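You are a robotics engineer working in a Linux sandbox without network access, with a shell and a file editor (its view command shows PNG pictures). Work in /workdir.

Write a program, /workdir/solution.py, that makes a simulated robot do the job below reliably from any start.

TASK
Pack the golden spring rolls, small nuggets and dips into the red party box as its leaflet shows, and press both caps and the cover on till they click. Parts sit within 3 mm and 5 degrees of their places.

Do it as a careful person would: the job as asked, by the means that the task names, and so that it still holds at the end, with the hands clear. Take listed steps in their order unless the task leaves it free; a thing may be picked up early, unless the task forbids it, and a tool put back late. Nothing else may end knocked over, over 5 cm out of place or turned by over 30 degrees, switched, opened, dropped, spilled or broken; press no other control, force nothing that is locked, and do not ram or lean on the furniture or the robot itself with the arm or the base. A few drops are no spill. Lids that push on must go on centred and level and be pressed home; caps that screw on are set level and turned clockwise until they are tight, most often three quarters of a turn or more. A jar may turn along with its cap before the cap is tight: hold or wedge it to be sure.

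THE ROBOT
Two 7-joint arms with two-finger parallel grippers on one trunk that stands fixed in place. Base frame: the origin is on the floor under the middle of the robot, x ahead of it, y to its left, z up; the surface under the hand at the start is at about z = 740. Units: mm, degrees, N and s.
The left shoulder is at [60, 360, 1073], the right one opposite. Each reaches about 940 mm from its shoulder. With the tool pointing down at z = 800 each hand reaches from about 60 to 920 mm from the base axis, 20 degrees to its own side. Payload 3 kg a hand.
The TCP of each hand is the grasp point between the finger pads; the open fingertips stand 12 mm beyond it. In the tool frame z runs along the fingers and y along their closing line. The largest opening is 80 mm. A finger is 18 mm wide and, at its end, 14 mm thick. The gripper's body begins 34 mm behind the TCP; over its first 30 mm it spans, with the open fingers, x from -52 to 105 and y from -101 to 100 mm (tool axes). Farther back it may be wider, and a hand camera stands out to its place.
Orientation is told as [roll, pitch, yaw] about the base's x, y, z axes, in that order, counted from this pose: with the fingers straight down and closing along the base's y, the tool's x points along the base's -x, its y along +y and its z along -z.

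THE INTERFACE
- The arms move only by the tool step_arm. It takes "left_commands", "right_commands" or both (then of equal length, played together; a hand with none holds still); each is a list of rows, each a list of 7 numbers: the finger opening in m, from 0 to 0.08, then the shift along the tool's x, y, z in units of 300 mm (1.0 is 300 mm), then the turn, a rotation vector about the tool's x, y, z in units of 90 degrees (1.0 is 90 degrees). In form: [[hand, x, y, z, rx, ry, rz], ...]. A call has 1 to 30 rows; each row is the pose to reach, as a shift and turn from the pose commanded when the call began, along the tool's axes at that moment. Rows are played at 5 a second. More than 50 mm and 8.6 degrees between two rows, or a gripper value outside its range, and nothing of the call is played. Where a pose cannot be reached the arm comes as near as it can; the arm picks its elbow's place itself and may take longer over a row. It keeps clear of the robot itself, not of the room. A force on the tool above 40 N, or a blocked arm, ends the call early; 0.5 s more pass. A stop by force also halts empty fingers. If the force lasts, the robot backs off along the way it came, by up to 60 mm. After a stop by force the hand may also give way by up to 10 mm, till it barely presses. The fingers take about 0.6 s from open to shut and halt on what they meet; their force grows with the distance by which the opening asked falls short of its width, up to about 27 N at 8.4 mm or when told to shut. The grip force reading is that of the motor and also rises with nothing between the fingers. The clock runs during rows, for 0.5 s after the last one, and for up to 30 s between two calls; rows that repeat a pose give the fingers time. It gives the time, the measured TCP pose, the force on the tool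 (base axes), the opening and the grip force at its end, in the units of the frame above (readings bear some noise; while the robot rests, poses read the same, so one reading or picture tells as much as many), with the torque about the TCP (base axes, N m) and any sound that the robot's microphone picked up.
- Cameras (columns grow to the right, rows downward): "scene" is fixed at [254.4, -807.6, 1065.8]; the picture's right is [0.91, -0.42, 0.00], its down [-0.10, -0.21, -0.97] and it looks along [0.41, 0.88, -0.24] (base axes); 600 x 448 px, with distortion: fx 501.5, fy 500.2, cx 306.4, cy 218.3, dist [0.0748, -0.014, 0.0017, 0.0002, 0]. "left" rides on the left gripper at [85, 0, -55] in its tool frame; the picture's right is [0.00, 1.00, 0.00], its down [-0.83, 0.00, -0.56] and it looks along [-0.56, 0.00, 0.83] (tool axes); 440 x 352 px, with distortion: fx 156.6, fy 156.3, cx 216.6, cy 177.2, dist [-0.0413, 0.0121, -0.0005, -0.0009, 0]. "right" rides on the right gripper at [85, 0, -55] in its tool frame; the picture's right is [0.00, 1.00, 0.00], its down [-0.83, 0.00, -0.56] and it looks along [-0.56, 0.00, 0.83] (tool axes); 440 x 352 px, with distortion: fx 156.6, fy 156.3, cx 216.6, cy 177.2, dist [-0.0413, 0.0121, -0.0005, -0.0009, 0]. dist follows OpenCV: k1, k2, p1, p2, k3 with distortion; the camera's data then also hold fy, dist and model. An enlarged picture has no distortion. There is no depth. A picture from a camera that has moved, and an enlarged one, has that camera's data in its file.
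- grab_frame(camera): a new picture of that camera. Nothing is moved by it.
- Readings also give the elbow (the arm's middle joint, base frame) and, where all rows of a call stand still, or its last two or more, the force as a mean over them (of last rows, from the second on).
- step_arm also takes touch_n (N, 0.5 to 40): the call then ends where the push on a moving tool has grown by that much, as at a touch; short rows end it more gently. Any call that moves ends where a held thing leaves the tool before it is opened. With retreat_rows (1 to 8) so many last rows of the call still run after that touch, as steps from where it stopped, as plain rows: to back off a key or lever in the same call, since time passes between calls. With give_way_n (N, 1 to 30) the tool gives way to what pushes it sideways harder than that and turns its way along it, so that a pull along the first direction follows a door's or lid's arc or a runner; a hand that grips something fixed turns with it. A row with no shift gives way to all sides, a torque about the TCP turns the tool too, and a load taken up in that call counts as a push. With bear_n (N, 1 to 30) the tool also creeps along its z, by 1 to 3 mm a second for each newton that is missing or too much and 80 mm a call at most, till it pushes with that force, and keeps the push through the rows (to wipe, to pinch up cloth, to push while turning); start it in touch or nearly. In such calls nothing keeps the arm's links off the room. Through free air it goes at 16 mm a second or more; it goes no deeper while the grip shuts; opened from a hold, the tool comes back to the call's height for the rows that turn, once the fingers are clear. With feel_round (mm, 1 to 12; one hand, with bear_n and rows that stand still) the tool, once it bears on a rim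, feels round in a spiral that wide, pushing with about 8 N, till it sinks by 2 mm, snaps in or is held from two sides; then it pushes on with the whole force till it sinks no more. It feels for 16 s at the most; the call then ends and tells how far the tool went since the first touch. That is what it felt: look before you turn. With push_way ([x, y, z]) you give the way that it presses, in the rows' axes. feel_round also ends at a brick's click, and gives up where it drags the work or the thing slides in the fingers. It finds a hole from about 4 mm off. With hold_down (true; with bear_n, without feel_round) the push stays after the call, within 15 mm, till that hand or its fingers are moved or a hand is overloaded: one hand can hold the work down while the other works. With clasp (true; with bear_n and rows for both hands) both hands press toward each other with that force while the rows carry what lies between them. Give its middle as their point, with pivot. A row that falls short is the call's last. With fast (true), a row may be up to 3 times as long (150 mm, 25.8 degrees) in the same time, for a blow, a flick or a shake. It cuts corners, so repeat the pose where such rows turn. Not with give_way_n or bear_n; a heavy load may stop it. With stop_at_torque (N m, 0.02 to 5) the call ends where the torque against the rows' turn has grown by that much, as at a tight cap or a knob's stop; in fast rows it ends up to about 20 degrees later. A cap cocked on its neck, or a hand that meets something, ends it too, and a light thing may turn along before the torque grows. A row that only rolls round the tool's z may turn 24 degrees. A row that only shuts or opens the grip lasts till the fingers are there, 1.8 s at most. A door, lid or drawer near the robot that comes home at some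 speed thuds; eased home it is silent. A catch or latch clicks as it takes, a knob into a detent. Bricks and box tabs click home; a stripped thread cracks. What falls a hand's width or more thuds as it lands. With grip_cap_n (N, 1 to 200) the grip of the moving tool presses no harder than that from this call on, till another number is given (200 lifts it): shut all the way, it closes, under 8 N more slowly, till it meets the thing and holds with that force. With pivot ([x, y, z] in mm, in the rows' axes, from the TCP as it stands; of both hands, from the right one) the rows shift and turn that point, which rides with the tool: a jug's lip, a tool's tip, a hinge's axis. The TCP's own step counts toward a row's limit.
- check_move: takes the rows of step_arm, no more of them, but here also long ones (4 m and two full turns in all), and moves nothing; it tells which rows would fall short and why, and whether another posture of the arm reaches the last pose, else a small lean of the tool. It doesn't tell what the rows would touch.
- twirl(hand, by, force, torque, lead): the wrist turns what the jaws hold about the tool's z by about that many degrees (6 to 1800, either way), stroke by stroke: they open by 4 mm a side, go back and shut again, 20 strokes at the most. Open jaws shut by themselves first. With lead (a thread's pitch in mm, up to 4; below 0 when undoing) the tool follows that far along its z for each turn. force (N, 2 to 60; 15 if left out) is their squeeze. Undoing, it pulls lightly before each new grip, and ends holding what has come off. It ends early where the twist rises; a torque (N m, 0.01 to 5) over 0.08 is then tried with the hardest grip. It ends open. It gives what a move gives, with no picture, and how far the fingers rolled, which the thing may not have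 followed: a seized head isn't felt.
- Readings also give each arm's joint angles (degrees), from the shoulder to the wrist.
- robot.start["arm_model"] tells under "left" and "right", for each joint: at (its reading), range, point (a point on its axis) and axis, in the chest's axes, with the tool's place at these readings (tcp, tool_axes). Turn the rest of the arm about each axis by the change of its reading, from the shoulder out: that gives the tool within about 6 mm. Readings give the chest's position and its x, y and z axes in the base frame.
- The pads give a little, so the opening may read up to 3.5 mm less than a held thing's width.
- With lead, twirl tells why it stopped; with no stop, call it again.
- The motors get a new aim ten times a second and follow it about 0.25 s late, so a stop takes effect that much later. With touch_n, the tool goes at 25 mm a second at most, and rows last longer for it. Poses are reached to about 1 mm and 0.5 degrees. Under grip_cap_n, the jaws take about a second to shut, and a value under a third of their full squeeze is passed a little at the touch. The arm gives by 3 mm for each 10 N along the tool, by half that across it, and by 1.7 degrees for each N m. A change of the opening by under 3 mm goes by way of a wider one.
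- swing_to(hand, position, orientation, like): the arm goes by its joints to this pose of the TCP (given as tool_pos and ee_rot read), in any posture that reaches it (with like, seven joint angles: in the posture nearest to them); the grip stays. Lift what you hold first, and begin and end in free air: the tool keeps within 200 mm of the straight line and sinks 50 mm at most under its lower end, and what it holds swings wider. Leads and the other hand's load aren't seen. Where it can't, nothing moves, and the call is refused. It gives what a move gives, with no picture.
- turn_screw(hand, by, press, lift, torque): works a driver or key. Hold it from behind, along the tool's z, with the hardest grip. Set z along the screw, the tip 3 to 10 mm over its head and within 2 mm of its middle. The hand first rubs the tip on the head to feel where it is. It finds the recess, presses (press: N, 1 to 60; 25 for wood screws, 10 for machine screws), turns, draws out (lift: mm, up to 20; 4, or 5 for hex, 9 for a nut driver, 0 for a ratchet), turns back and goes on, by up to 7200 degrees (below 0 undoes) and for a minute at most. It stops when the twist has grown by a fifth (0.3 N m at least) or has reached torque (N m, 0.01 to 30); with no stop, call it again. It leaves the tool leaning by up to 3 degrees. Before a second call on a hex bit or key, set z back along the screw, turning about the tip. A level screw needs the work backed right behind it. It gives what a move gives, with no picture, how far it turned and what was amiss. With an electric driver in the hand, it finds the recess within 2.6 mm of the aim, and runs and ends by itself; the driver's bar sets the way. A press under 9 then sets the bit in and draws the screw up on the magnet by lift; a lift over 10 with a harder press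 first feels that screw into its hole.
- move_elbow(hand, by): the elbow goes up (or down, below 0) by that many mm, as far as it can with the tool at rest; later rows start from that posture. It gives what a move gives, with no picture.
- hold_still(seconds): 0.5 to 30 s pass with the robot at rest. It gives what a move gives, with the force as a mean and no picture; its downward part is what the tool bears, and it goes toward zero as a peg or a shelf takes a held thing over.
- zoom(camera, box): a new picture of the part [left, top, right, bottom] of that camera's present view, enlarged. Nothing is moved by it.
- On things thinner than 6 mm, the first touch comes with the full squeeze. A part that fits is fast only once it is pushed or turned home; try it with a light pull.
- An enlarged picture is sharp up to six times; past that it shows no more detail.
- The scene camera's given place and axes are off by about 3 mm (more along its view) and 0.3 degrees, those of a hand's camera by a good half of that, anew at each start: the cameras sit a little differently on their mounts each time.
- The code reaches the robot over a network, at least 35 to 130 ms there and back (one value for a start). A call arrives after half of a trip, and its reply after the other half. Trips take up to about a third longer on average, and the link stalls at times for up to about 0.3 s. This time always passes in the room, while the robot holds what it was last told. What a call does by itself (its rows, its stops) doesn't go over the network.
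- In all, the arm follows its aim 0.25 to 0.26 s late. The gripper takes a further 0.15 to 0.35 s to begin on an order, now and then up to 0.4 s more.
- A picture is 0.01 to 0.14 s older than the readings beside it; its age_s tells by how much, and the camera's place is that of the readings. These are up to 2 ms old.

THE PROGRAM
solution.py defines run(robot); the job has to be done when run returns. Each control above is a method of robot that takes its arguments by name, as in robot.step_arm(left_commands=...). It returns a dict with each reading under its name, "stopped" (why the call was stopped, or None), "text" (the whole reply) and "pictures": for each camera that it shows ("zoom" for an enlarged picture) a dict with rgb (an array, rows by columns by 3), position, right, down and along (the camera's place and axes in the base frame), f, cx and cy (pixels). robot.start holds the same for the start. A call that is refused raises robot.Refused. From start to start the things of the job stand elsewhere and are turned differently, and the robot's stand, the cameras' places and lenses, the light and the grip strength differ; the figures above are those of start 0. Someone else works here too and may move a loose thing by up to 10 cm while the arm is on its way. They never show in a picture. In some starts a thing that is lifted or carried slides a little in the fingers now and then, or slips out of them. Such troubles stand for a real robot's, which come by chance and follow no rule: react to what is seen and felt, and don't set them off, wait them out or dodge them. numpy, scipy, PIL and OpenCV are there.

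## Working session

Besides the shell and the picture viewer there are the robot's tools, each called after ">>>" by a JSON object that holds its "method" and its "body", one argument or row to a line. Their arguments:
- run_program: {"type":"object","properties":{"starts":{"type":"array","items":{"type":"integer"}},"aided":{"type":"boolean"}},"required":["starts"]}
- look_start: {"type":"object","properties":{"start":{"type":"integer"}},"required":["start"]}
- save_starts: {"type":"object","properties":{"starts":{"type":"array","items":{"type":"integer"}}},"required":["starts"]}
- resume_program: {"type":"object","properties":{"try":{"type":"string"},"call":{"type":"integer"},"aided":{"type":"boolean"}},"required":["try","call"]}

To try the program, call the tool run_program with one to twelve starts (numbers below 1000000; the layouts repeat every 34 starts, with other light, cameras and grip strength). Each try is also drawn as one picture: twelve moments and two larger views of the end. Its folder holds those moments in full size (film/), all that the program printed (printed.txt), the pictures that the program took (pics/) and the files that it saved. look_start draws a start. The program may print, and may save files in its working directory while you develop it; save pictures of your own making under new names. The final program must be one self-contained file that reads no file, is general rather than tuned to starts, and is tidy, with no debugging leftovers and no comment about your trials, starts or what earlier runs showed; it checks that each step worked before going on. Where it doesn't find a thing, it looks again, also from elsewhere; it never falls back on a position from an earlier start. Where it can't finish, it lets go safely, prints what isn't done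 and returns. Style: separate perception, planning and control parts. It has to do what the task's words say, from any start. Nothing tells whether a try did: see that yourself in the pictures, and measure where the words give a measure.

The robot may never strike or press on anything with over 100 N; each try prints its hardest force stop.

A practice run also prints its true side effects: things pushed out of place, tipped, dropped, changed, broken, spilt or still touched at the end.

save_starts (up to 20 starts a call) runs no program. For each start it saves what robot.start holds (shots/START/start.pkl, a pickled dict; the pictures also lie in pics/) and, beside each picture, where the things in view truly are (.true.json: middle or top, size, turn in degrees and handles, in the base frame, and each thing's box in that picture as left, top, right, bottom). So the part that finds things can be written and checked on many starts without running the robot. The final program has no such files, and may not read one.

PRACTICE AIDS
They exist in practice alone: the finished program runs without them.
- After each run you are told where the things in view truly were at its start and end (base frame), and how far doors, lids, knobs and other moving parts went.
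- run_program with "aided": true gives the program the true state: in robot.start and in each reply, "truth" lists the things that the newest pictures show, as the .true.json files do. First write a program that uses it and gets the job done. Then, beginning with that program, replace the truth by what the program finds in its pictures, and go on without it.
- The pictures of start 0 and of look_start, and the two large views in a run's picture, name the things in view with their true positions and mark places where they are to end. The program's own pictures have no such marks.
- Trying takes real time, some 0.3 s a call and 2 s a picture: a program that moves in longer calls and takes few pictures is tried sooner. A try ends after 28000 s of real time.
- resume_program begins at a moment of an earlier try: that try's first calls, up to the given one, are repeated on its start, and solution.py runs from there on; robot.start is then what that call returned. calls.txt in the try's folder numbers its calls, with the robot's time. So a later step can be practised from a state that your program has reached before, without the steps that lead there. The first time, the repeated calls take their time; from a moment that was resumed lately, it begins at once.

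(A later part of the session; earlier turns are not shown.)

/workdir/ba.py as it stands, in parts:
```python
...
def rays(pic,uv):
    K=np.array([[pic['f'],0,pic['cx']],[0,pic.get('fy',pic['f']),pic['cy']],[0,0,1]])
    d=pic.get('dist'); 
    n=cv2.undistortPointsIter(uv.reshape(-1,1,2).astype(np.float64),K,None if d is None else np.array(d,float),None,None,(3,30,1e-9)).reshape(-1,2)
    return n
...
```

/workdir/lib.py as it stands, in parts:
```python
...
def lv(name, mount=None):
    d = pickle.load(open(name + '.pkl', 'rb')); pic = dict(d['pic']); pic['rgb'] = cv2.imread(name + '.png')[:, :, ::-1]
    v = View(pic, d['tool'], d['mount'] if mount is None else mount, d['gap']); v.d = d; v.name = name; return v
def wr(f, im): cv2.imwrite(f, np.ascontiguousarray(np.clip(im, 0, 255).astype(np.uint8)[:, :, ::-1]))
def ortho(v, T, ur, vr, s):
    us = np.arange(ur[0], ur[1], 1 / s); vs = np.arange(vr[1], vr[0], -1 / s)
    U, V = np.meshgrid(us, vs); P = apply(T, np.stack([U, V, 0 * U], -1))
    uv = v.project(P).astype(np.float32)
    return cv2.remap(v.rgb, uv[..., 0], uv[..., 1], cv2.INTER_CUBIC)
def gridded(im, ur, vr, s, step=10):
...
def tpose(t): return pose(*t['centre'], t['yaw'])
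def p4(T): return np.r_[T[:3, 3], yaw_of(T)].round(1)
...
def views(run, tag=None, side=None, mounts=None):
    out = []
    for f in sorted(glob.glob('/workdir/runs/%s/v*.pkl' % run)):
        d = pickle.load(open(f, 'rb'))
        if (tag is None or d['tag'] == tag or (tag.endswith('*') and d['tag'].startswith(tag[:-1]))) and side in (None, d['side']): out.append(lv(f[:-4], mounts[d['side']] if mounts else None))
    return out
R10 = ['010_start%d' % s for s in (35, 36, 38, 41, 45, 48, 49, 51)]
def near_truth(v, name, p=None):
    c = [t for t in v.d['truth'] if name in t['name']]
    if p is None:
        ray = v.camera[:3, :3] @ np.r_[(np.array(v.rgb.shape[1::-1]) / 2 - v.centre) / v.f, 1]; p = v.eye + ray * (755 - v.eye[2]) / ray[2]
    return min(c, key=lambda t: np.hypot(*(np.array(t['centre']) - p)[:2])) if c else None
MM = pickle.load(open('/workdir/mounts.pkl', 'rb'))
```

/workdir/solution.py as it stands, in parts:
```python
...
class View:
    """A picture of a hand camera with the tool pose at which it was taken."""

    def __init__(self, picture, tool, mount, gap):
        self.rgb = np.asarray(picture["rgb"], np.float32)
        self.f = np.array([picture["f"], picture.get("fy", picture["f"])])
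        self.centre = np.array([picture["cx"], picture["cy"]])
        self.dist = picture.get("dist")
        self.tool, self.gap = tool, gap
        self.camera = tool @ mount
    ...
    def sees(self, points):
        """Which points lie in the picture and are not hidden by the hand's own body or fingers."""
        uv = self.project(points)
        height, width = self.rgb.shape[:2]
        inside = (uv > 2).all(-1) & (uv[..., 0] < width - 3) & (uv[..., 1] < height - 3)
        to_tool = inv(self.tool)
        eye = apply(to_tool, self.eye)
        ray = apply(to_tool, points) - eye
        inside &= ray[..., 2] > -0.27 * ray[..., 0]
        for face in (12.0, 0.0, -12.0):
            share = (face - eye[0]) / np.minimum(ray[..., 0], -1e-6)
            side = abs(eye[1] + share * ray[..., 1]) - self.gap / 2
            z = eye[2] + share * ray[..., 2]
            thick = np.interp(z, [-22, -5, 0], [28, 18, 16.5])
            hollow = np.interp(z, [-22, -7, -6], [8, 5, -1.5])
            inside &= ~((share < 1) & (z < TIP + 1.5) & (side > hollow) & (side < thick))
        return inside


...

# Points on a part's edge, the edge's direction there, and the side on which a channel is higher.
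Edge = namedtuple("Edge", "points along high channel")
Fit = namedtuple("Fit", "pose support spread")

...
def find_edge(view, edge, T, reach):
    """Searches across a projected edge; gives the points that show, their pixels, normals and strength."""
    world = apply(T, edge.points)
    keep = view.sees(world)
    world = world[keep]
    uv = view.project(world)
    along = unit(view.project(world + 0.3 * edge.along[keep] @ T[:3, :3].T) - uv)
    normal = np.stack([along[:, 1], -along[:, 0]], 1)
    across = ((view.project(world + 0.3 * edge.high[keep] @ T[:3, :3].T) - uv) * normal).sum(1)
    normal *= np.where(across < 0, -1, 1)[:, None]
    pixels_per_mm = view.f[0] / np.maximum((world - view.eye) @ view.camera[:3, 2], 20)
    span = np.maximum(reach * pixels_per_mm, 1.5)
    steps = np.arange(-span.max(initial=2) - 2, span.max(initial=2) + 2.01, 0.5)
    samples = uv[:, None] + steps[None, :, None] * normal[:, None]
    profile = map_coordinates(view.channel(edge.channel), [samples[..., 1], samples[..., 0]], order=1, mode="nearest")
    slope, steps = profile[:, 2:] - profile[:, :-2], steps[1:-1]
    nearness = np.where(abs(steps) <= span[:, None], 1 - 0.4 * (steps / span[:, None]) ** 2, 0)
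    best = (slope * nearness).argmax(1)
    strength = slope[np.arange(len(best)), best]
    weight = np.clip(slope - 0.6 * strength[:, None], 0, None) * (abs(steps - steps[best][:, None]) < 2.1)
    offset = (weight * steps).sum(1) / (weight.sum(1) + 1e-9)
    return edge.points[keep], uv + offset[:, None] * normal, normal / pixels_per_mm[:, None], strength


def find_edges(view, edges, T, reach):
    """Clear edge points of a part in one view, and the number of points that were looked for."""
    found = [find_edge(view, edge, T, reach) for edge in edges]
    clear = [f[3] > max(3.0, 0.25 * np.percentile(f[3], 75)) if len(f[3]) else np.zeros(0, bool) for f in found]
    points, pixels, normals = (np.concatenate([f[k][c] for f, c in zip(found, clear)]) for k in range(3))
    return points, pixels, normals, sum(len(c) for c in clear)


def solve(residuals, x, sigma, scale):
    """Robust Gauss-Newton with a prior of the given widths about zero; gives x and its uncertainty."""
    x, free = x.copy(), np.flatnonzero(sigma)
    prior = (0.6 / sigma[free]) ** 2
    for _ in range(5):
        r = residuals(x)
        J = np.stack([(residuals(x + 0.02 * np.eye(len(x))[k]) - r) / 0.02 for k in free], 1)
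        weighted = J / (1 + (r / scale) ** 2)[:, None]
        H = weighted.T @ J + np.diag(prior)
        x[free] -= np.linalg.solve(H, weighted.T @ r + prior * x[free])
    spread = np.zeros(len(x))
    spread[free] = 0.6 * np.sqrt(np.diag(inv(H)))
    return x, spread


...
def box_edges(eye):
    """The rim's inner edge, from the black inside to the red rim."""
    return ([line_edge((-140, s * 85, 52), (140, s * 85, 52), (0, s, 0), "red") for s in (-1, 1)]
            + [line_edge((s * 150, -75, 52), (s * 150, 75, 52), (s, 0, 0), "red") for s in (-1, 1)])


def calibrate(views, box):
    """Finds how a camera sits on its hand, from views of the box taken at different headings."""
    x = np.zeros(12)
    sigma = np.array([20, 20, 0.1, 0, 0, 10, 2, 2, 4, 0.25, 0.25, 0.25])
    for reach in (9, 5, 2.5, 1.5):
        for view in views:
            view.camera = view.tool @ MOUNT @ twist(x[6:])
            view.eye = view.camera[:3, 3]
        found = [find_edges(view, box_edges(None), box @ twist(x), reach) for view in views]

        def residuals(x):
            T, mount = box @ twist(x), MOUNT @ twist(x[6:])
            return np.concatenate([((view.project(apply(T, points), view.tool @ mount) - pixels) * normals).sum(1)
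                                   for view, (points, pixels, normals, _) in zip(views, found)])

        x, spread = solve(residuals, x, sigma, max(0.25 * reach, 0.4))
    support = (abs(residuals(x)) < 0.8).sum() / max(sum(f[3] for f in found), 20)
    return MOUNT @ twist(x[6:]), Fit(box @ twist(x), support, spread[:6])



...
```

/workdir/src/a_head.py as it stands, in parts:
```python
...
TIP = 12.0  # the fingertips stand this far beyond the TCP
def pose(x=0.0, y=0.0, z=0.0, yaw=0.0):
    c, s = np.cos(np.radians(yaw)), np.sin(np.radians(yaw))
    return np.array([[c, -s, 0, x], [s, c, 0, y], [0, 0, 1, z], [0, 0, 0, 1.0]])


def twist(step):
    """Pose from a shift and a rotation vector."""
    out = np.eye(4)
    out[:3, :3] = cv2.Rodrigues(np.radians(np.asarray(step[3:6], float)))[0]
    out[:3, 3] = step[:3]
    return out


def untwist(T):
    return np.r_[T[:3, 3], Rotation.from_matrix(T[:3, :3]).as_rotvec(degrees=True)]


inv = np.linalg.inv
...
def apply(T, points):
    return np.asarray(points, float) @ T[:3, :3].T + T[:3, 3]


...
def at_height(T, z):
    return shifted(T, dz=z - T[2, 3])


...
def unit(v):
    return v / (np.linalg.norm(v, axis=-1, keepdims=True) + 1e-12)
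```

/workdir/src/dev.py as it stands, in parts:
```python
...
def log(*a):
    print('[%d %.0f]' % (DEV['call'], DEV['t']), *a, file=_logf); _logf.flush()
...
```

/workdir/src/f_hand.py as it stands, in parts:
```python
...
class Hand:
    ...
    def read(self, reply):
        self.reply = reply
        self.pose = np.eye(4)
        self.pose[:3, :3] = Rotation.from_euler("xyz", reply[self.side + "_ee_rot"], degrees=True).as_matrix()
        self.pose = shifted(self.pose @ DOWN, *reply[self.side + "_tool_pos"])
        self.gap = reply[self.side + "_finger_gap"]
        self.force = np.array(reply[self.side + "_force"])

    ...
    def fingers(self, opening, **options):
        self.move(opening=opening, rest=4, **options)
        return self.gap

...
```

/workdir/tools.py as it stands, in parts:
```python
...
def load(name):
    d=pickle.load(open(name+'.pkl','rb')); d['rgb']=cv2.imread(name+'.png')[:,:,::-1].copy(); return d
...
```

```bash
cd /workdir; cat > src/b_view.py <<'E'


# =====================================================================================
# Perception: pictures, search and edge fitting
# =====================================================================================

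MOUNT = np.array([[0, -0.8272, -0.5619, 85], [1, 0, 0, 0], [0, -0.5619, 0.8272, -55], [0, 0, 0, 1.0]])
BLACK_LEVEL = 14.0  # with this added, ratios of sRGB values do not depend on the exposure


def ramp(value, zero, one):
    return np.clip((value - zero) / (one - zero), 0, 1)


# Channels of the balanced colours r, g, b, in which the table's wood reads 1 : 0.77 : 0.55.
BRIGHTNESS = {
    "red": lambda r, g, b: r,
    "green": lambda r, g, b: g,
    "blue": lambda r, g, b: b,
    "warm": lambda r, g, b: 1.5 * (r - 1.2 * b),
    "leafy": lambda r, g, b: 2 * (g - r),
    "ruddy": lambda r, g, b: r - 2 * g + b,
}
# Channels of u = log(r / g), v = log(g / b) and the log brightness, all counted from the wood's.
HUES = {
    "gilt": lambda u, v, light: 2 * (v - 2 * u) + light,
    "pale": lambda u, v, light: -2 * (u + v),
    "is black": lambda u, v, light: ramp(v, -0.06, -0.16) * ramp(light, 0.0, -0.3),
    "is red": lambda u, v, light: ramp(u - 0.5 * v, 0.1, 0.3),
    "is gold": lambda u, v, light: ramp(v - 2 * u + 0.3 * np.maximum(light, 0), 0.08, 0.22) * ramp(u, -0.25, -0.15),
    "is steel": lambda u, v, light: ramp(u + v, -0.06, -0.25),
    "is food": lambda u, v, light: ramp(u + v, 0.1, 0.24) * ramp(u - v, 0.15, 0.0) * ramp(v - 4 * u, 0.5, 0.3),
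    "is mustard": lambda u, v, light: ramp(v, 0.3, 0.55) * ramp(u, 0.25, 0.12),
    "is chili": lambda u, v, light: ramp(u, 0.25, 0.5),
    "is green": lambda u, v, light: ramp(u, -0.33, -0.48),
}


def white_balance(rgb):
    """Gains that take a camera's colour cast out, from a picture in which wood prevails."""
    r, g, b = cv2.split(np.asarray(rgb, np.float32)[:len(rgb) * 2 // 3] + BLACK_LEVEL)
    wood = (r > 1.1 * g) & (g > 1.2 * b)
    return np.array([1.3 * np.median((g / r)[wood]), 1, np.median((g / b)[wood]) / 1.4], np.float32)


class View:
    """A picture of a hand camera with the tool pose at which it was taken."""

    def __init__(self, picture, tool, mount, gap, balance):
        self.rgb = (np.asarray(picture["rgb"], np.float32) + BLACK_LEVEL) * balance
        self.f = np.array([picture["f"], picture.get("fy", picture["f"])])
        self.centre = np.array([picture["cx"], picture["cy"]])
        self.dist = picture.get("dist")
        self.tool, self.gap = tool, gap
        self.set_mount(mount)
        self.channels = {}

    def set_mount(self, mount):
        self.camera = self.tool @ mount
        self.eye = self.camera[:3, 3]

    def project(self, points, camera=None):
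        camera = self.camera if camera is None else camera
        local = (np.asarray(points, float) - camera[:3, 3]) @ camera[:3, :3]
        depth = np.maximum(local[..., 2], 1e-3)
        x, y = np.clip(local[..., 0] / depth, -3, 3), np.clip(local[..., 1] / depth, -3, 3)
        if self.dist is not None:
            k1, k2, p1, p2, k3 = self.dist
            r2 = x * x + y * y
            gain = 1 + r2 * (k1 + r2 * (k2 + r2 * k3))
            x, y = (x * gain + 2 * p1 * x * y + p2 * (r2 + 2 * x * x),
                    y * gain + p1 * (r2 + 2 * y * y) + 2 * p2 * x * y)
        return np.stack([x, y], -1) * self.f + self.centre

    def scale(self, points):
        """Pixels per mm at these points."""
        return self.f[0] / np.maximum((points - self.eye) @ self.camera[:3, 2], 20)

    def channel(self, name):
        if name not in self.channels:
            r, g, b = cv2.split(cv2.GaussianBlur(self.rgb, (0, 0), 0.6))
            if name in BRIGHTNESS:
                self.channels[name] = BRIGHTNESS[name](r, g, b)
            else:
                u, v = np.log(r / g / 1.3), np.log(g / b / 1.4)
                wood = (abs(u) < 0.06) & (abs(v) < 0.1)
                level = np.median(g[wood]) if wood.mean() > 0.05 else 170.0
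                self.channels[name] = (100 * HUES[name](u, v, np.log(g / level))).astype(np.float32)
        return self.channels[name]

    def sample(self, name, uv):
        return map_coordinates(self.channel(name), [uv[..., 1], uv[..., 0]], order=1, mode="nearest")

    def sees(self, points):
        """Which points lie in the picture and are not hidden by the hand's own body or fingers."""
        uv = self.project(points)
        height, width = self.rgb.shape[:2]
        inside = (uv > 2).all(-1) & (uv[..., 0] < width - 3) & (uv[..., 1] < height - 3)
        to_tool = inv(self.tool)
        eye = apply(to_tool, self.eye)
        ray = apply(to_tool, points) - eye
        inside &= ray[..., 2] > -0.27 * ray[..., 0]
        for face in (12.0, 0.0, -12.0):
            share = (face - eye[0]) / np.minimum(ray[..., 0], -1e-6)
            side = abs(eye[1] + share * ray[..., 1]) - self.gap / 2
            z = eye[2] + share * ray[..., 2]
            thick = np.interp(z, [-22, -5, 0], [28, 18, 16.5])
            hollow = np.interp(z, [-22, -7, -6], [8, 5, -1.5])
            inside &= ~((share < 1) & (z < TIP + 1.5) & (side > hollow) & (side < thick))
        return inside


def search(view, part, height, middle, span, count=1):
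    """Likely poses of a part standing at a height within a window, by its colour and shape; the best first."""
    grain, radius = part.grain, part.size[0] / 2 + 14
    steps = [np.arange(m - s - radius, m + s + radius, grain) for m, s in zip(middle, span)]
    ground = np.stack([*np.meshgrid(*steps), np.full((len(steps[1]), len(steps[0])), height + part.face)], -1)
    seen = view.sees(ground).astype(np.float32)
    colour = view.sample(part.colour, view.project(ground)) / 100 * seen
    side = np.arange(-int(radius / grain), int(radius / grain) + 1) * grain
    x, y = np.meshgrid(side, side)
    best, turn = np.zeros(seen.shape), np.zeros(seen.shape)
    for yaw in np.arange(-90, 90, np.degrees(1.5 * grain / radius)) if part.period else [0.0]:
        c, s = np.cos(np.radians(yaw)), np.sin(np.radians(yaw))
        score = 0
        for sign, stamp in zip((1, -1), part.stamp(abs(c * x + s * y), abs(c * y - s * x))):
            stamp = (stamp / stamp.sum()).astype(np.float32)
            share = cv2.filter2D(seen, -1, stamp, borderType=cv2.BORDER_CONSTANT)
            score = score + sign * cv2.filter2D(colour, -1, stamp, borderType=cv2.BORDER_CONSTANT) / np.maximum(share, 0.8)
        turn[score > best] = yaw
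        best = np.maximum(best, score)
    best[(abs(ground[..., :2] - middle) > span).any(-1)] = 0
    found = []
    while len(found) < count and best.max() > part.likeness:
        k = np.unravel_index(best.argmax(), best.shape)
        found.append(pose(*ground[k][:2], height, turn[k]))
        local = abs(apply(inv(found[-1]), ground))
        best[(local[..., 0] < part.size[0] * 0.7) & (local[..., 1] < max(part.size[1] * 0.8, 14))] = 0
    return found


# Points on a part's edge, the edge's direction there, and the side on which a channel is higher.
# With `signed` false it may be higher on either side.
Edge = namedtuple("Edge", "points along high channel signed", defaults=[True])
Fit = namedtuple("Fit", "pose support spread")


def edge_in(view, edge, T):
    """The points of an edge that show: in the part, in pixels, and with their normals in the picture."""
    world = apply(T, edge.points)
    keep = view.sees(world)
    world = world[keep]
    uv = view.project(world)
    along = unit(view.project(world + 0.3 * edge.along[keep] @ T[:3, :3].T) - uv)
    normal = np.stack([along[:, 1], -along[:, 0]], 1)
    across = ((view.project(world + 0.3 * edge.high[keep] @ T[:3, :3].T) - uv) * normal).sum(1)
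    return edge.points[keep], uv, normal * np.where(across < 0, -1, 1)[:, None]


def find_edge(view, edge, T, reach):
    """Searches across a projected edge; gives the points that show, their pixels, normals and strength."""
    points, uv, normal = edge_in(view, edge, T)
    scale = view.scale(apply(T, points))
    span = np.maximum(reach * scale, 1.5)
    steps = np.arange(-span.max(initial=2) - 2, span.max(initial=2) + 2.01, 0.5)
    profile = view.sample(edge.channel, uv[:, None] + steps[None, :, None] * normal[:, None])
    slope, steps = profile[:, 2:] - profile[:, :-2], steps[1:-1]
    slope = slope if edge.signed else abs(slope)
    nearness = np.where(abs(steps) <= span[:, None], 1 - 0.4 * (steps / span[:, None]) ** 2, 0)
    best = (slope * nearness).argmax(1)
    strength = slope[np.arange(len(best)), best]
    weight = np.clip(slope - 0.6 * strength[:, None], 0, None) * (abs(steps - steps[best][:, None]) < 2.1)
    offset = (weight * steps).sum(1) / (weight.sum(1) + 1e-9)
    return points, uv + offset[:, None] * normal, normal / scale[:, None], strength


def find_edges(view, edges, T, reach):
    """Clear edge points of a part in one view, and the number of points that were looked for."""
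    found = [find_edge(view, edge, T, reach) for edge in edges]
    clear = [f[3] > max(3.0, 0.25 * np.percentile(f[3], 75)) if len(f[3]) else np.zeros(0, bool) for f in found]
    points, pixels, normals = (np.concatenate([f[k][c] for f, c in zip(found, clear)]) for k in range(3))
    return points, pixels, normals, sum(len(c) for c in clear)


def scan(view, edges, start, span, step=1.5):
    """Tries a grid of poses about a start, within a span for each freedom; gives the one that suits the edges best."""
    lever = max(np.linalg.norm(edge.points[:, :2], axis=1).max() for edge in edges)
    steps = [step] * 3 + [np.degrees(step / lever)] * 3
    axes = [np.linspace(-s, s, 2 * int(np.ceil(s / d)) + 1) for s, d in zip(span, steps)]
    shifts, turns = (np.stack(np.meshgrid(*a), -1).reshape(-1, 3) for a in (axes[:3], axes[3:]))
    score = np.zeros((len(turns), len(shifts)))
    blur = max(0.4 * step * view.scale(start[:3, 3]), 0.5)
    slopes = {name: np.stack(np.gradient(cv2.GaussianBlur(view.channel(name), (0, 0), blur))[::-1], -1) * blur
              for name in {edge.channel for edge in edges}}
    limit = np.array(view.rgb.shape[1::-1]) - 1
    for edge in edges:
        points, _, normal = edge_in(view, edge, start)
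        for k, turn in enumerate(turns):
            moved = apply(twist([0, 0, 0, *turn]), points) + shifts[:, None]
            uv = np.clip(np.rint(view.project(apply(start, moved))), 0, limit).astype(int)
            slope = slopes[edge.channel][uv[..., 1], uv[..., 0]]
            match = (slope * normal).sum(-1) / (np.linalg.norm(slope, axis=-1) + 10)
            score[k] += (match if edge.signed else abs(match)).sum(1)
    k, j = np.unravel_index(score.argmax(), score.shape)
    return np.r_[shifts[j], turns[k]]


def solve(residuals, x, sigma, scale):
    """Robust Gauss-Newton with a prior of the given widths about zero; gives x and its uncertainty."""
    x, free = x.copy(), np.flatnonzero(sigma)
    prior = (0.6 / sigma[free]) ** 2
    for _ in range(5):
        r = residuals(x)
        J = np.stack([(residuals(x + 0.02 * np.eye(len(x))[k]) - r) / 0.02 for k in free], 1)
        weighted = J / (1 + (r / scale) ** 2)[:, None]
        H = weighted.T @ J + np.diag(prior)
        x[free] -= np.linalg.solve(H, weighted.T @ r + prior * x[free])
    spread = np.zeros(len(x))
    spread[free] = 0.6 * np.sqrt(np.diag(inv(H)))
    return x, spread


def fit_edges(views, edges_of, start, sigma, span=None, tolerance=0.8):
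    """Moves a model, within the freedoms that sigma leaves, onto the edges in the pictures."""
    x, sigma = np.zeros(6), np.array(sigma, float)
    if span is not None:
        x = scan(views[0], edges_of(apply(inv(start), views[0].eye)), start, span)
    for reach in (2.5, 2.0, 1.5):
        T = start @ twist(x)
        found = [find_edges(view, edges_of(apply(inv(T), view.eye)), T, reach * tolerance / 0.8) for view in views]

        def residuals(x):
            T = start @ twist(x)
            return np.concatenate([((view.project(apply(T, points)) - pixels) * normals).sum(1)
                                   for view, (points, pixels, normals, _) in zip(views, found)])

        x, spread = solve(residuals, x, sigma, 0.4 * reach * tolerance)
    support = (abs(residuals(x)) < tolerance).sum() / max(sum(f[3] for f in found), 20)
    return Fit(start @ twist(x), support, spread)


def calibrate(views, box):
    """Finds how a camera sits on its hand, from views of the box taken at different headings."""
    x = np.zeros(12)
    sigma = np.array([20, 20, 0.1, 0, 0, 10, 2, 2, 4, 0.25, 0.25, 0.25])
    for reach in (9, 5, 2.5, 1.5):
        for view in views:
            view.set_mount(MOUNT @ twist(x[6:]))
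        found = [find_edges(view, box_edges(None), box @ twist(x), reach) for view in views]

        def residuals(x):
            T, mount = box @ twist(x), MOUNT @ twist(x[6:])
            return np.concatenate([((view.project(apply(T, points), view.tool @ mount) - pixels) * normals).sum(1)
                                   for view, (points, pixels, normals, _) in zip(views, found)])

        x, spread = solve(residuals, x, sigma, max(0.25 * reach, 0.4))
    support = (abs(residuals(x)) < 0.8).sum() / max(sum(f[3] for f in found), 20)
    return MOUNT @ twist(x[6:]), Fit(box @ twist(x), support, spread[:6])
E
python3 - <<'E'
s=open('/workdir/lib.py').read()
s=s.replace('''    v = View(pic, d['tool'], d['mount'] if mount is None else mount, d['gap']); v.d = d; v.name = name; return v''','''    v = View(pic, d['tool'], d['mount'] if mount is None else mount, d['gap'], d['balance'] if 'balance' in d else bal(os.path.dirname(name), d['side'])); v.d = d; v.name = name; v.raw = pic['rgb'].copy(); return v
_B = {}
def bal(run, side):
    if (run, side) not in _B:
        for f in sorted(glob.glob(run + '/v*.pkl')):
            if pickle.load(open(f, 'rb'))['side'] == side: _B[run, side] = white_balance(cv2.imread(f[:-4] + '.png')[:, :, ::-1]); break
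    return _B[run, side]''').replace('cv2.remap(v.rgb,','cv2.remap(v.raw,')
open('/workdir/lib.py','w').write(s)
E
cat > t6.py <<'E'
from lib import *
from scipy.ndimage import gaussian_filter1d
A=np.radians(np.arange(0,360,2.5)); Rr=np.arange(10,31,.1); prof={k:[] for k in range(6)}
for r in R10:
    for v in views(r,'nugget',None,MM[r]):
        ts=[t for t in v.d['truth'] if 'nugget' in t['name']]; t=near_truth(v,'nugget'); k=ts.index(t); assert len(ts)==6
        P=apply(tpose(t),np.stack([Rr*np.cos(A)[:,None],Rr*np.sin(A)[:,None],0*Rr+0*A[:,None]],-1))
        c=gaussian_filter1d(v.sample('warm',v.project(P)),2,axis=1); lo,hi=np.median(c[:,-5:]),np.median(c[:,:40])
        prof[k].append(10+.1*((c>lo+.42*(hi-lo)).cumsum(1)[:,-1]))
for k,p in prof.items():
    p=np.array(p); m=np.median(p,0); 
    print(k,len(p),'rms',(p-m).std(1),'centroid',2*(m*np.cos(A)).mean().round(2),2*(m*np.sin(A)).mean().round(2))
for k,p in prof.items(): print(tuple(gaussian_filter1d(np.median(p,0),1.6,mode='wrap')[::5][:29].round(1).tolist()) if 0 else tuple(gaussian_filter1d(np.median(p,0),2,mode='wrap')[::6].round(1).tolist()))
E
python3 t6.py
```

```text
0 8 rms [0.85 0.39 1.31 0.4  0.59 0.54 0.74 0.84] centroid 0.94 1.06
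1 8 rms [1.07 1.07 1.34 0.52 0.26 0.72 0.8  1.29] centroid 0.08 0.28
2 8 rms [0.56 0.33 0.88 0.62 0.21 1.06 0.89 1.02] centroid 1.6 0.18
3 5 rms [1.8  0.93 0.21 0.47 0.27] centroid 0.92 0.92
4 6 rms [0.98 1.55 0.92 0.35 0.67 0.29] centroid 1.4 1.6
5 7 rms [0.66 0.91 1.62 0.45 0.69 0.33 0.64] centroid -0.38 0.28
(25.0, 25.4, 25.2, 23.6, 23.3, 20.4, 18.3, 19.4, 21.5, 22.4, 23.1, 23.6, 24.0, 22.5, 19.9, 19.4, 20.1, 19.9, 19.1, 17.8, 19.3, 21.8, 22.2, 24.5)
(25.0, 24.9, 25.6, 24.5, 22.7, 20.3, 18.0, 18.5, 17.8, 21.3, 24.6, 24.4, 25.1, 24.7, 24.4, 23.8, 20.8, 18.9, 19.0, 19.5, 19.4, 19.1, 22.0, 25.7)
(25.9, 25.5, 25.7, 25.9, 24.3, 20.8, 18.2, 16.6, 18.8, 21.6, 22.3, 22.3, 24.5, 23.8, 21.8, 19.5, 18.7, 19.5, 19.7, 20.7, 22.8, 24.0, 23.0, 21.9)
(26.1, 25.5, 25.3, 24.5, 21.1, 18.7, 18.3, 19.5, 21.9, 23.0, 25.1, 24.3, 23.6, 21.9, 21.0, 19.9, 19.2, 18.7, 18.6, 17.8, 20.8, 22.9, 23.3, 24.1)
(24.5, 25.0, 25.8, 25.1, 24.7, 19.8, 19.2, 20.8, 23.2, 25.3, 24.3, 22.8, 22.9, 24.2, 19.7, 18.1, 16.7, 18.3, 20.2, 21.0, 20.7, 21.3, 25.5, 25.9)
(26.7, 27.0, 24.7, 20.3, 17.4, 18.2, 18.9, 21.6, 21.7, 21.8, 22.2, 25.0, 23.9, 24.1, 23.7, 23.0, 21.4, 20.0, 18.3, 17.6, 18.2, 20.9, 21.7, 22.1)
```

```bash
cd /workdir; cat > t6.py <<'E'
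from lib import *
from scipy.ndimage import gaussian_filter1d, gaussian_filter
A=np.radians(np.arange(0,360,2.5)); Rr=np.arange(12,31,.1); prof={k:[] for k in range(6)}
for r in R10:
    for v in views(r,'nugget',None,MM[r]):
        ts=[t for t in v.d['truth'] if 'nugget' in t['name']]; t=near_truth(v,'nugget'); k=ts.index(t)
        P=apply(tpose(t),np.stack([Rr*np.cos(A)[:,None],Rr*np.sin(A)[:,None],0*Rr+0*A[:,None]],-1))
        c=-gaussian_filter(v.sample('pale',v.project(P)),(.5,3),mode=('wrap','nearest'))
        g=-np.gradient(c,axis=1); g[:,:10]=0
        prof[k].append(Rr[g.argmax(1)])
ims=[]
for k,p in prof.items():
    p=np.array(p); m=np.median(p,0); 
    print(k,len(p),'mad',np.median(abs(p-m),1),'centroid',2*(m*np.cos(A)).mean().round(2),2*(m*np.sin(A)).mean().round(2), 'per run dx',[round(2*(np.clip(q-m,-1.5,1.5)*np.cos(A)).mean(),1) for q in p])
for k,p in prof.items(): print(tuple(gaussian_filter1d(np.median(p,0),2,mode='wrap')[::6].round(1).tolist()))
E
python3 t6.py | sed 's/np.float64//g'
```

```text
0 8 mad [0.7  0.25 1.2  0.25 0.45 0.35 0.65 0.7 ] centroid 0.88 1.14 per run dx [(0.1), (-0.4), (0.5), (0.2), (-0.6), (0.4), (0.0), (0.3)]
1 8 mad [0.87 0.55 1.15 0.3  0.2  0.3  0.65 0.6 ] centroid 0.18 0.2 per run dx [(-0.2), (-0.0), (-0.6), (0.0), (-0.2), (0.4), (-0.4), (0.3)]
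2 8 mad [0.45 0.2  0.8  0.3  0.15 0.2  0.72 0.95] centroid 1.68 -0.0 per run dx [(-0.1), (0.0), (-0.4), (0.2), (0.0), (-0.1), (-0.2), (0.5)]
3 5 mad [1.7  0.8  0.   0.35 0.1 ] centroid 0.86 0.9 per run dx [(0.2), (-0.8), (0.2), (-0.3), (0.1)]
4 6 mad [0.85 1.4  0.77 0.2  0.55 0.2 ] centroid 1.4 1.56 per run dx [(-0.1), (-0.1), (-0.6), (0.3), (0.4), (-0.1)]
5 7 mad [0.5 0.5 1.5 0.4 0.6 0.1 0.3] centroid -0.32 0.22 per run dx [(-0.2), (-0.5), (-0.4), (0.1), (0.4), (-0.2), (0.3)]
(24.7, 25.2, 25.1, 23.6, 23.2, 20.3, 18.3, 19.3, 21.4, 22.4, 23.2, 23.6, 23.8, 22.5, 19.8, 19.1, 19.9, 19.6, 18.9, 17.7, 19.2, 21.5, 22.1, 24.1)
(25.1, 24.7, 25.5, 24.4, 21.7, 19.9, 17.9, 18.3, 17.7, 21.1, 24.5, 24.4, 24.7, 24.4, 24.3, 23.7, 20.5, 18.8, 18.8, 19.3, 19.4, 19.5, 22.1, 25.7)
(25.8, 25.4, 25.6, 25.8, 23.8, 20.4, 18.0, 16.4, 18.7, 21.4, 21.8, 21.9, 24.1, 23.6, 21.8, 19.5, 18.7, 19.7, 19.9, 20.7, 22.7, 23.9, 23.0, 22.0)
(25.8, 24.8, 25.3, 24.3, 20.4, 18.5, 18.2, 19.3, 21.8, 22.9, 24.9, 24.2, 23.5, 21.8, 20.7, 19.6, 19.0, 18.6, 18.5, 17.7, 20.3, 22.7, 23.3, 24.3)
(23.8, 24.7, 25.7, 25.1, 24.5, 19.7, 18.9, 20.5, 22.9, 25.2, 24.2, 22.6, 22.5, 23.9, 19.5, 17.9, 16.6, 18.1, 20.0, 20.8, 20.6, 21.3, 25.4, 25.6)
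(26.4, 26.9, 24.6, 20.2, 17.3, 18.0, 18.8, 21.3, 21.6, 21.5, 21.9, 24.6, 23.6, 23.8, 23.6, 22.9, 21.2, 20.0, 18.3, 17.5, 18.1, 20.8, 21.4, 22.0)
```

```bash
cd /workdir; sed -i "s/'per run dx',\[round(2\*(np.clip(q-m,-1.5,1.5)\*np.cos(A)).mean(),1) for q in p\]/'dy',[round(2*(np.clip(q-m,-2.5,2.5)*np.sin(A)).mean(),1) for q in p],'dr',np.median(p-m,1)/" t6.py; python3 t6.py | sed 's/np.float64//g' | head -6; python3 - <<'E'
from lib import *
for r in R10:
    v=views(r,'nugget',None,MM[r])[0]; w=views(r,'survey','right',MM[r])[0]
    p=v.d['pic']; C=np.eye(4); C[:3,:3]=np.c_[p['right'],p['down'],p['along']]; C[:3,3]=p['position']
    print(r,v.rgb.shape,v.f,v.centre,w.f,w.centre,untwist(inv(v.tool@MOUNT)@C),untwist(inv(MOUNT)@MM[r]['right']))
E
```

```text
0 8 mad [0.7  0.25 1.2  0.25 0.45 0.35 0.65 0.7 ] centroid 0.88 1.14 dy [(1.1), (0.0), (1.5), (0.3), (-0.3), (-0.3), (-0.9), (-0.9)] dr [-0.12  0.    0.02  0.    0.03  0.    0.1   0.  ]
1 8 mad [0.87 0.55 1.15 0.3  0.2  0.3  0.65 0.6 ] centroid 0.18 0.2 dy [(1.3), (-0.8), (1.4), (0.5), (-0.2), (0.1), (-0.8), (-0.8)] dr [ 0.    0.02 -0.03 -0.02  0.    0.    0.05 -0.05]
2 8 mad [0.45 0.2  0.8  0.3  0.15 0.2  0.72 0.95] centroid 1.68 -0.0 dy [(0.6), (-0.2), (1.0), (0.4), (-0.2), (0.3), (-1.0), (-1.1)] dr [ 0.    0.   -0.12  0.    0.    0.    0.    0.05]
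3 5 mad [1.7  0.8  0.   0.35 0.1 ] centroid 0.86 0.9 dy [(2.0), (-0.6), (-0.0), (-0.4), (0.0)] dr [-0.5  0.1  0.   0.   0. ]
4 6 mad [0.85 1.4  0.77 0.2  0.55 0.2 ] centroid 1.4 1.56 dy [(1.0), (1.7), (-0.9), (0.0), (-0.6), (-0.1)] dr [ 0.   -0.1   0.02  0.    0.07  0.  ]
5 7 mad [0.5 0.5 1.5 0.4 0.6 0.1 0.3] centroid -0.32 0.22 dy [(0.7), (-0.5), (1.8), (-0.5), (0.5), (-0.2), (-0.2)] dr [0.1 0.  0.  0.  0.  0.  0. ]
010_start35 (351, 440, 3) [594.5 594.5] [221.5 581. ] [156.6 156.3] [216.6 177.2] [ 1.25  0.55 -0.11 -0.01  0.01 -0.02] [-0.45  0.74  0.25 -0.04 -0.16  0.18]
010_start36 (351, 440, 3) [594.5 594.5] [217.7 581. ] [156.6 156.3] [216.6 177.2] [0.25 1.71 0.68 0.1  0.05 0.  ] [ 1.43  0.45  1.65 -0.15  0.21 -0.01]
010_start38 (351, 440, 3) [595.6 595.6] [225.6 569.8] [156.6 156.3] [216.6 177.2] [ 0.2  -1.26 -1.52 -0.05  0.03 -0.11] [ 1.75 -1.2  -4.51 -0.2  -0.28  0.15]
010_start41 (351, 440, 3) [593.9 593.9] [225.4 588.5] [156.6 156.3] [216.6 177.2] [ 1.2  -0.75 -0.69 -0.01 -0.02 -0.02] [-0.71 -2.71 -1.52 -0.09  0.09  0.07]
010_start45 (351, 440, 3) [594.5 594.5] [217.7 584.9] [156.6 156.3] [216.6 177.2] [ 1.76  0.58 -0.33 -0.03 -0.03 -0.01] [-1.    0.38 -0.32  0.01 -0.1   0.06]
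010_start48 (351, 440, 3) [595. 595.] [221.5 573.5] [156.6 156.3] [216.6 177.2] [ 1.55 -0.38  0.04 -0.06  0.1   0.02] [ 1.46  0.36  3.12 -0.06 -0.17  0.02]
010_start49 (351, 440, 3) [593.9 593.9] [225.4 588.5] [156.6 156.3] [216.6 177.2] [-1.46  0.07 -0.63 -0.07 -0.08 -0.03] [ 1.73 -0.17  1.73  0.15  0.06 -0.14]
010_start51 (351, 440, 3) [594.5 594.5] [217.7 581. ] [156.6 156.3] [216.6 177.2] [-0.9   0.96  0.35 -0.02  0.1   0.09] [-0.27 -0.64  4.02  0.06  0.04 -0.09]
```

```bash
cd /workdir; cat > src/c_parts.py <<'E'


# =====================================================================================
# Perception: the parts
# =====================================================================================
# A part's frame lies in the middle of its underside; the fingers close along its y axis.


def line_edge(start, end, high, channel, pitch=3.0, signed=True):
    start, end = np.array(start, float), np.array(end, float)
    count = max(2, round(np.linalg.norm(end - start) / pitch))
    each = np.ones((count, 1))
    return Edge(np.linspace(start, end, count), each * unit(end - start), each * high, channel, signed)


def box_edges(eye):
    """The rim's inner edge, from the black inside to the red rim."""
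    return ([line_edge((-140, s * 85, 52), (140, s * 85, 52), (0, s, 0), "red") for s in (-1, 1)]
            + [line_edge((s * 150, -75, 52), (s * 150, 75, 52), (s, 0, 0), "red") for s in (-1, 1)])
E
cat > t7.py <<'E'
from lib import *
for r in (R10[0],R10[2],R10[6],R10[7]):
  for side in ('left','right'):
    vs=views(r,'cal',side,MM[r]); m,f=calibrate(vs,at_height(tpose(near_truth(vs[0],'box')),740))
    print(r,side,untwist(inv(MOUNT)@m))
    for v in views(r,None,side,{side:m}):
        g=fit_edges([v],box_edges,f.pose,[10,10,0,0,0,5])
        if g.support>.5 and g.spread[:2].max()<.2: print('   ',v.d['tag'],'z' if v.dist is None else ' ',p4(v.tool),untwist(inv(f.pose)@g.pose)[[0,1,5]],round(g.support,2),'given-tool',np.array(v.d['pic']['position'])-apply(v.tool,MOUNT[:3,3]))
E
python3 t7.py | head -64
```

```text
010_start35 left [-0.85  0.78 -0.35  0.08  0.01 -0.16]
    cal   [608.9 130.2 999.    0.9] [ 0.75 -0.08 -0.05] 0.95 given-tool [0.53 0.97 1.06]
    cal z [608.9 130.2 999.    0.9] [-0.    0.24  0.04] 1.0 given-tool [0.33 0.87 1.16]
    cal   [618.4 130.4 870.3   0.9] [-0.1   0.1   0.04] 1.0 given-tool [0.53 0.67 1.26]
    cal   [607.9 110.  930.7 -79.1] [-0.2  -0.1  -0.01] 0.92 given-tool [0.91 1.38 0.96]
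    cal   [607.9 110.5 930.6  91. ] [ 0.19 -0.2   0.05] 0.82 given-tool [0.7  0.98 1.09]
    cal   [587.3 130.3 890.6   1. ] [-0.07 -0.28  0.03] 0.95 given-tool [1.02 0.98 0.97]
    survey   [598.6 339.  998.3   0.2] [ 0.85 -0.21 -0.14] 0.87 given-tool [0.9  0.89 1.05]
    survey z [598.6 339.  998.3   0.2] [-0.2   0.42  0.03] 1.0 given-tool [1.   0.79 0.95]
    survey   [738.4 129.3 999.4   0.2] [ 0.14 -0.32 -0.02] 1.0 given-tool [0.79 1.19 1.05]
    survey z [738.4 129.3 999.4   0.2] [-0.14  0.43  0.02] 1.0 given-tool [0.79 1.29 1.05]
    survey   [679.7 479.5 997.5   0.1] [ 0.31 -0.37 -0.19] 1.0 given-tool [0.7  0.75 0.85]
010_start35 right [-0.45  0.74  0.25 -0.04 -0.16  0.18]
    cal   [608.5 132.4 999.6   1.2] [ 0.66 -0.32 -0.04] 0.95 given-tool [-0.12  1.42  0.39]
    cal z [608.5 132.4 999.6   1.2] [-0.07  0.19 -0.02] 1.0 given-tool [-0.12  1.32  0.49]
    cal   [616.2 132.4 869.6   1.2] [-0.15  0.   -0.03] 1.0 given-tool [0.08 1.42 0.39]
    cal   [608.2 111.4 930.2  91.1] [0.13 0.   0.06] 0.83 given-tool [-0.01  1.46  0.07]
    cal   [587.6 131.  889.5   0.9] [ 0.08 -0.1   0.01] 0.97 given-tool [-0.17  1.42  0.27]
    survey   [ 579.2 -202.1  999.4   -0.1] [-0.69  0.08  0.16] 0.94 given-tool [-0.09  1.65  0.2 ]
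    survey   [ 778.1 -168.7  999.6   -0.1] [-0.37  0.03  0.11] 1.0 given-tool [0.01 1.35 0.3 ]
010_start38 left [ 0.47 -0.22  0.21 -0.18  0.02  0.09]
    cal   [617.2  97.  998.3   0.9] [ 0.06 -0.31  0.12] 0.9 given-tool [-1.04  0.88  1.37]
    cal z [617.2  97.  998.3   0.9] [-0.11  0.04  0.04] 1.0 given-tool [-1.04  0.98  1.47]
    cal   [627.4  98.9 870.5   0.8] [ 0.44  0.11 -0.03] 0.95 given-tool [-1.01  1.16  1.09]
    cal   [617.9  77.1 929.3 -79.1] [ 0.14  0.08 -0.04] 0.98 given-tool [-0.89  1.21  1.36]
    cal   [619.   77.5 930.1  90.9] [-0.12  0.09  0.06] 0.92 given-tool [-1.16  1.03  1.46]
    cal   [597.7  97.2 889.5   0.9] [ 0.1  -0.09 -0.05] 0.98 given-tool [-0.97  1.22  1.47]
    survey   [ 600.   339.5 1000.6   -0.1] [ 0.71 -0.35 -0.06] 0.92 given-tool [-1.    1.16  1.15]
    survey z [ 600.   339.5 1000.6   -0.1] [-0.2   0.58 -0.08] 0.82 given-tool [-1.1   1.16  1.15]
    survey   [ 739.5  130.  1001.3    0. ] [-0.71 -0.15  0.02] 1.0 given-tool [-1.1   1.3   1.35]
    survey z [ 739.5  130.  1001.3    0. ] [-1.    0.78  0.01] 1.0 given-tool [-1.1   1.3   1.35]
    survey   [680.3 479.7 998.5   0. ] [ 0.   -0.86  0.02] 1.0 given-tool [-0.7   1.11  1.55]
010_start38 right [ 1.75 -1.2  -4.51 -0.2  -0.28  0.15]
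    cal   [617.1  98.6 999.3   1.1] [ 0.03 -0.32  0.1 ] 0.95 given-tool [-1.98  0.6   0.66]
    cal z [617.1  98.6 999.3   1.1] [-0.12  0.16  0.01] 1.0 given-tool [-1.98  0.6   0.66]
    cal   [628.3 100.2 869.5   1.1] [0.19 0.13 0.02] 1.0 given-tool [-2.18  0.4   0.56]
    cal   [618.7  77.7 929.5  90.9] [ 0.05  0.03 -0.  ] 0.95 given-tool [-1.86  0.73  0.66]
    cal   [598.1  97.2 889.9   1.1] [-0.02 -0.14 -0.05] 0.98 given-tool [-1.98  0.85  0.57]
    survey   [ 578.5 -201.3 1000.    -0. ] [0.26 1.15 0.15] 0.87 given-tool [-1.7   0.4   0.75]
    survey   [ 781.7 -171.3 1000.7   -0. ] [-0.98  1.89 -0.04] 1.0 given-tool [-2.1   0.5   0.55]
010_start49 left [ 0.23  1.19  0.29 -0.15  0.03 -0.16]
    cal   [571.1  24.7 999.1  -0.1] [ 0.35 -0.26 -0.05] 0.78 given-tool [-1.2  -1.11  1.59]
    cal z [571.1  24.7 999.1  -0.1] [-0.2   0.31 -0.01] 1.0 given-tool [-1.3  -1.21  1.49]
    cal   [579.6  24.3 871.8  -0.1] [0.3  0.03 0.  ] 0.98 given-tool [-1.4  -0.81  1.09]
    cal   [569.5   2.  929.4 -80. ] [-0.08 -0.05 -0.01] 0.97 given-tool [-0.81 -0.65  0.87]
    cal   [570.    2.3 931.3  90.1] [ 0.04 -0.07  0.02] 0.93 given-tool [-0.82 -1.23  0.82]
    cal   [550.1  21.8 891.7  -0.1] [-0.23 -0.03  0.04] 0.95 given-tool [-1.02 -0.87  0.91]
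    survey   [600.  340.2 999.8   0.2] [1.6  0.63 0.07] 1.0 given-tool [-0.9  -1.11  1.15]
    survey   [ 741.9  130.2 1000.1    0.2] [ 1.08 -0.08 -0.11] 1.0 given-tool [-1.1  -1.01  0.75]
010_start49 right [ 1.73 -0.17  1.73  0.15  0.06 -0.14]
    cal   [ 569.1   22.7 1002.5    0.1] [ 0.11 -0.08  0.02] 0.92 given-tool [-0.53 -1.58  0.17]
    cal z [ 569.1   22.7 1002.5    0.1] [-0.19  0.19  0.09] 0.99 given-tool [-0.43 -1.58  0.37]
    cal   [580.   20.8 873.2   0. ] [ 0.24  0.03 -0.08] 0.99 given-tool [-0.43 -1.5   0.47]
    cal   [569.1   2.2 930.9  90.1] [-0.03 -0.02  0.02] 0.99 given-tool [-0.32 -1.76  0.16]
    cal   [550.1  22.3 890.2   0. ] [-0.04 -0.08 -0.02] 0.97 given-tool [-0.07 -1.6   0.34]
    survey   [ 580.8 -203.  1001.1    0.1] [ 0.09 -0.86  0.03] 0.87 given-tool [-0.5  -1.56  0.35]
    survey z [ 580.8 -203.  1001.1    0.1] [ 0.36 -0.45 -0.15] 1.0 given-tool [-0.5  -1.56  0.35]
010_start51 left [-0.95  0.22  0.62 -0.04 -0.02  0.1 ]
    cal   [572.7  99.7 999.9 -15. ] [0.28 0.02 0.02] 0.96 given-tool [ 0.1  -1.02  1.16]
    cal z [572.7  99.7 999.9 -15. ] [-0.11  0.14 -0.03] 1.0 given-tool [ 0.1  -1.02  1.16]
    cal   [583.6  95.3 870.5 -15. ] [ 0.04 -0.01  0.01] 0.99 given-tool [ 0.2  -1.02  1.06]
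    cal   [567.6  79.  929.8 -95. ] [-0.14 -0.08  0.05] 0.94 given-tool [ 0.3  -1.07  0.76]
    cal   [567.4  79.7 930.2  75. ] [ 0.19 -0.1   0.02] 0.88 given-tool [ 0.27 -1.16  0.87]
    cal   [553.5 103.9 889.7 -15.2] [-0.1  -0.   -0.05] 0.96 given-tool [ 0.25 -1.08  1.24]
```

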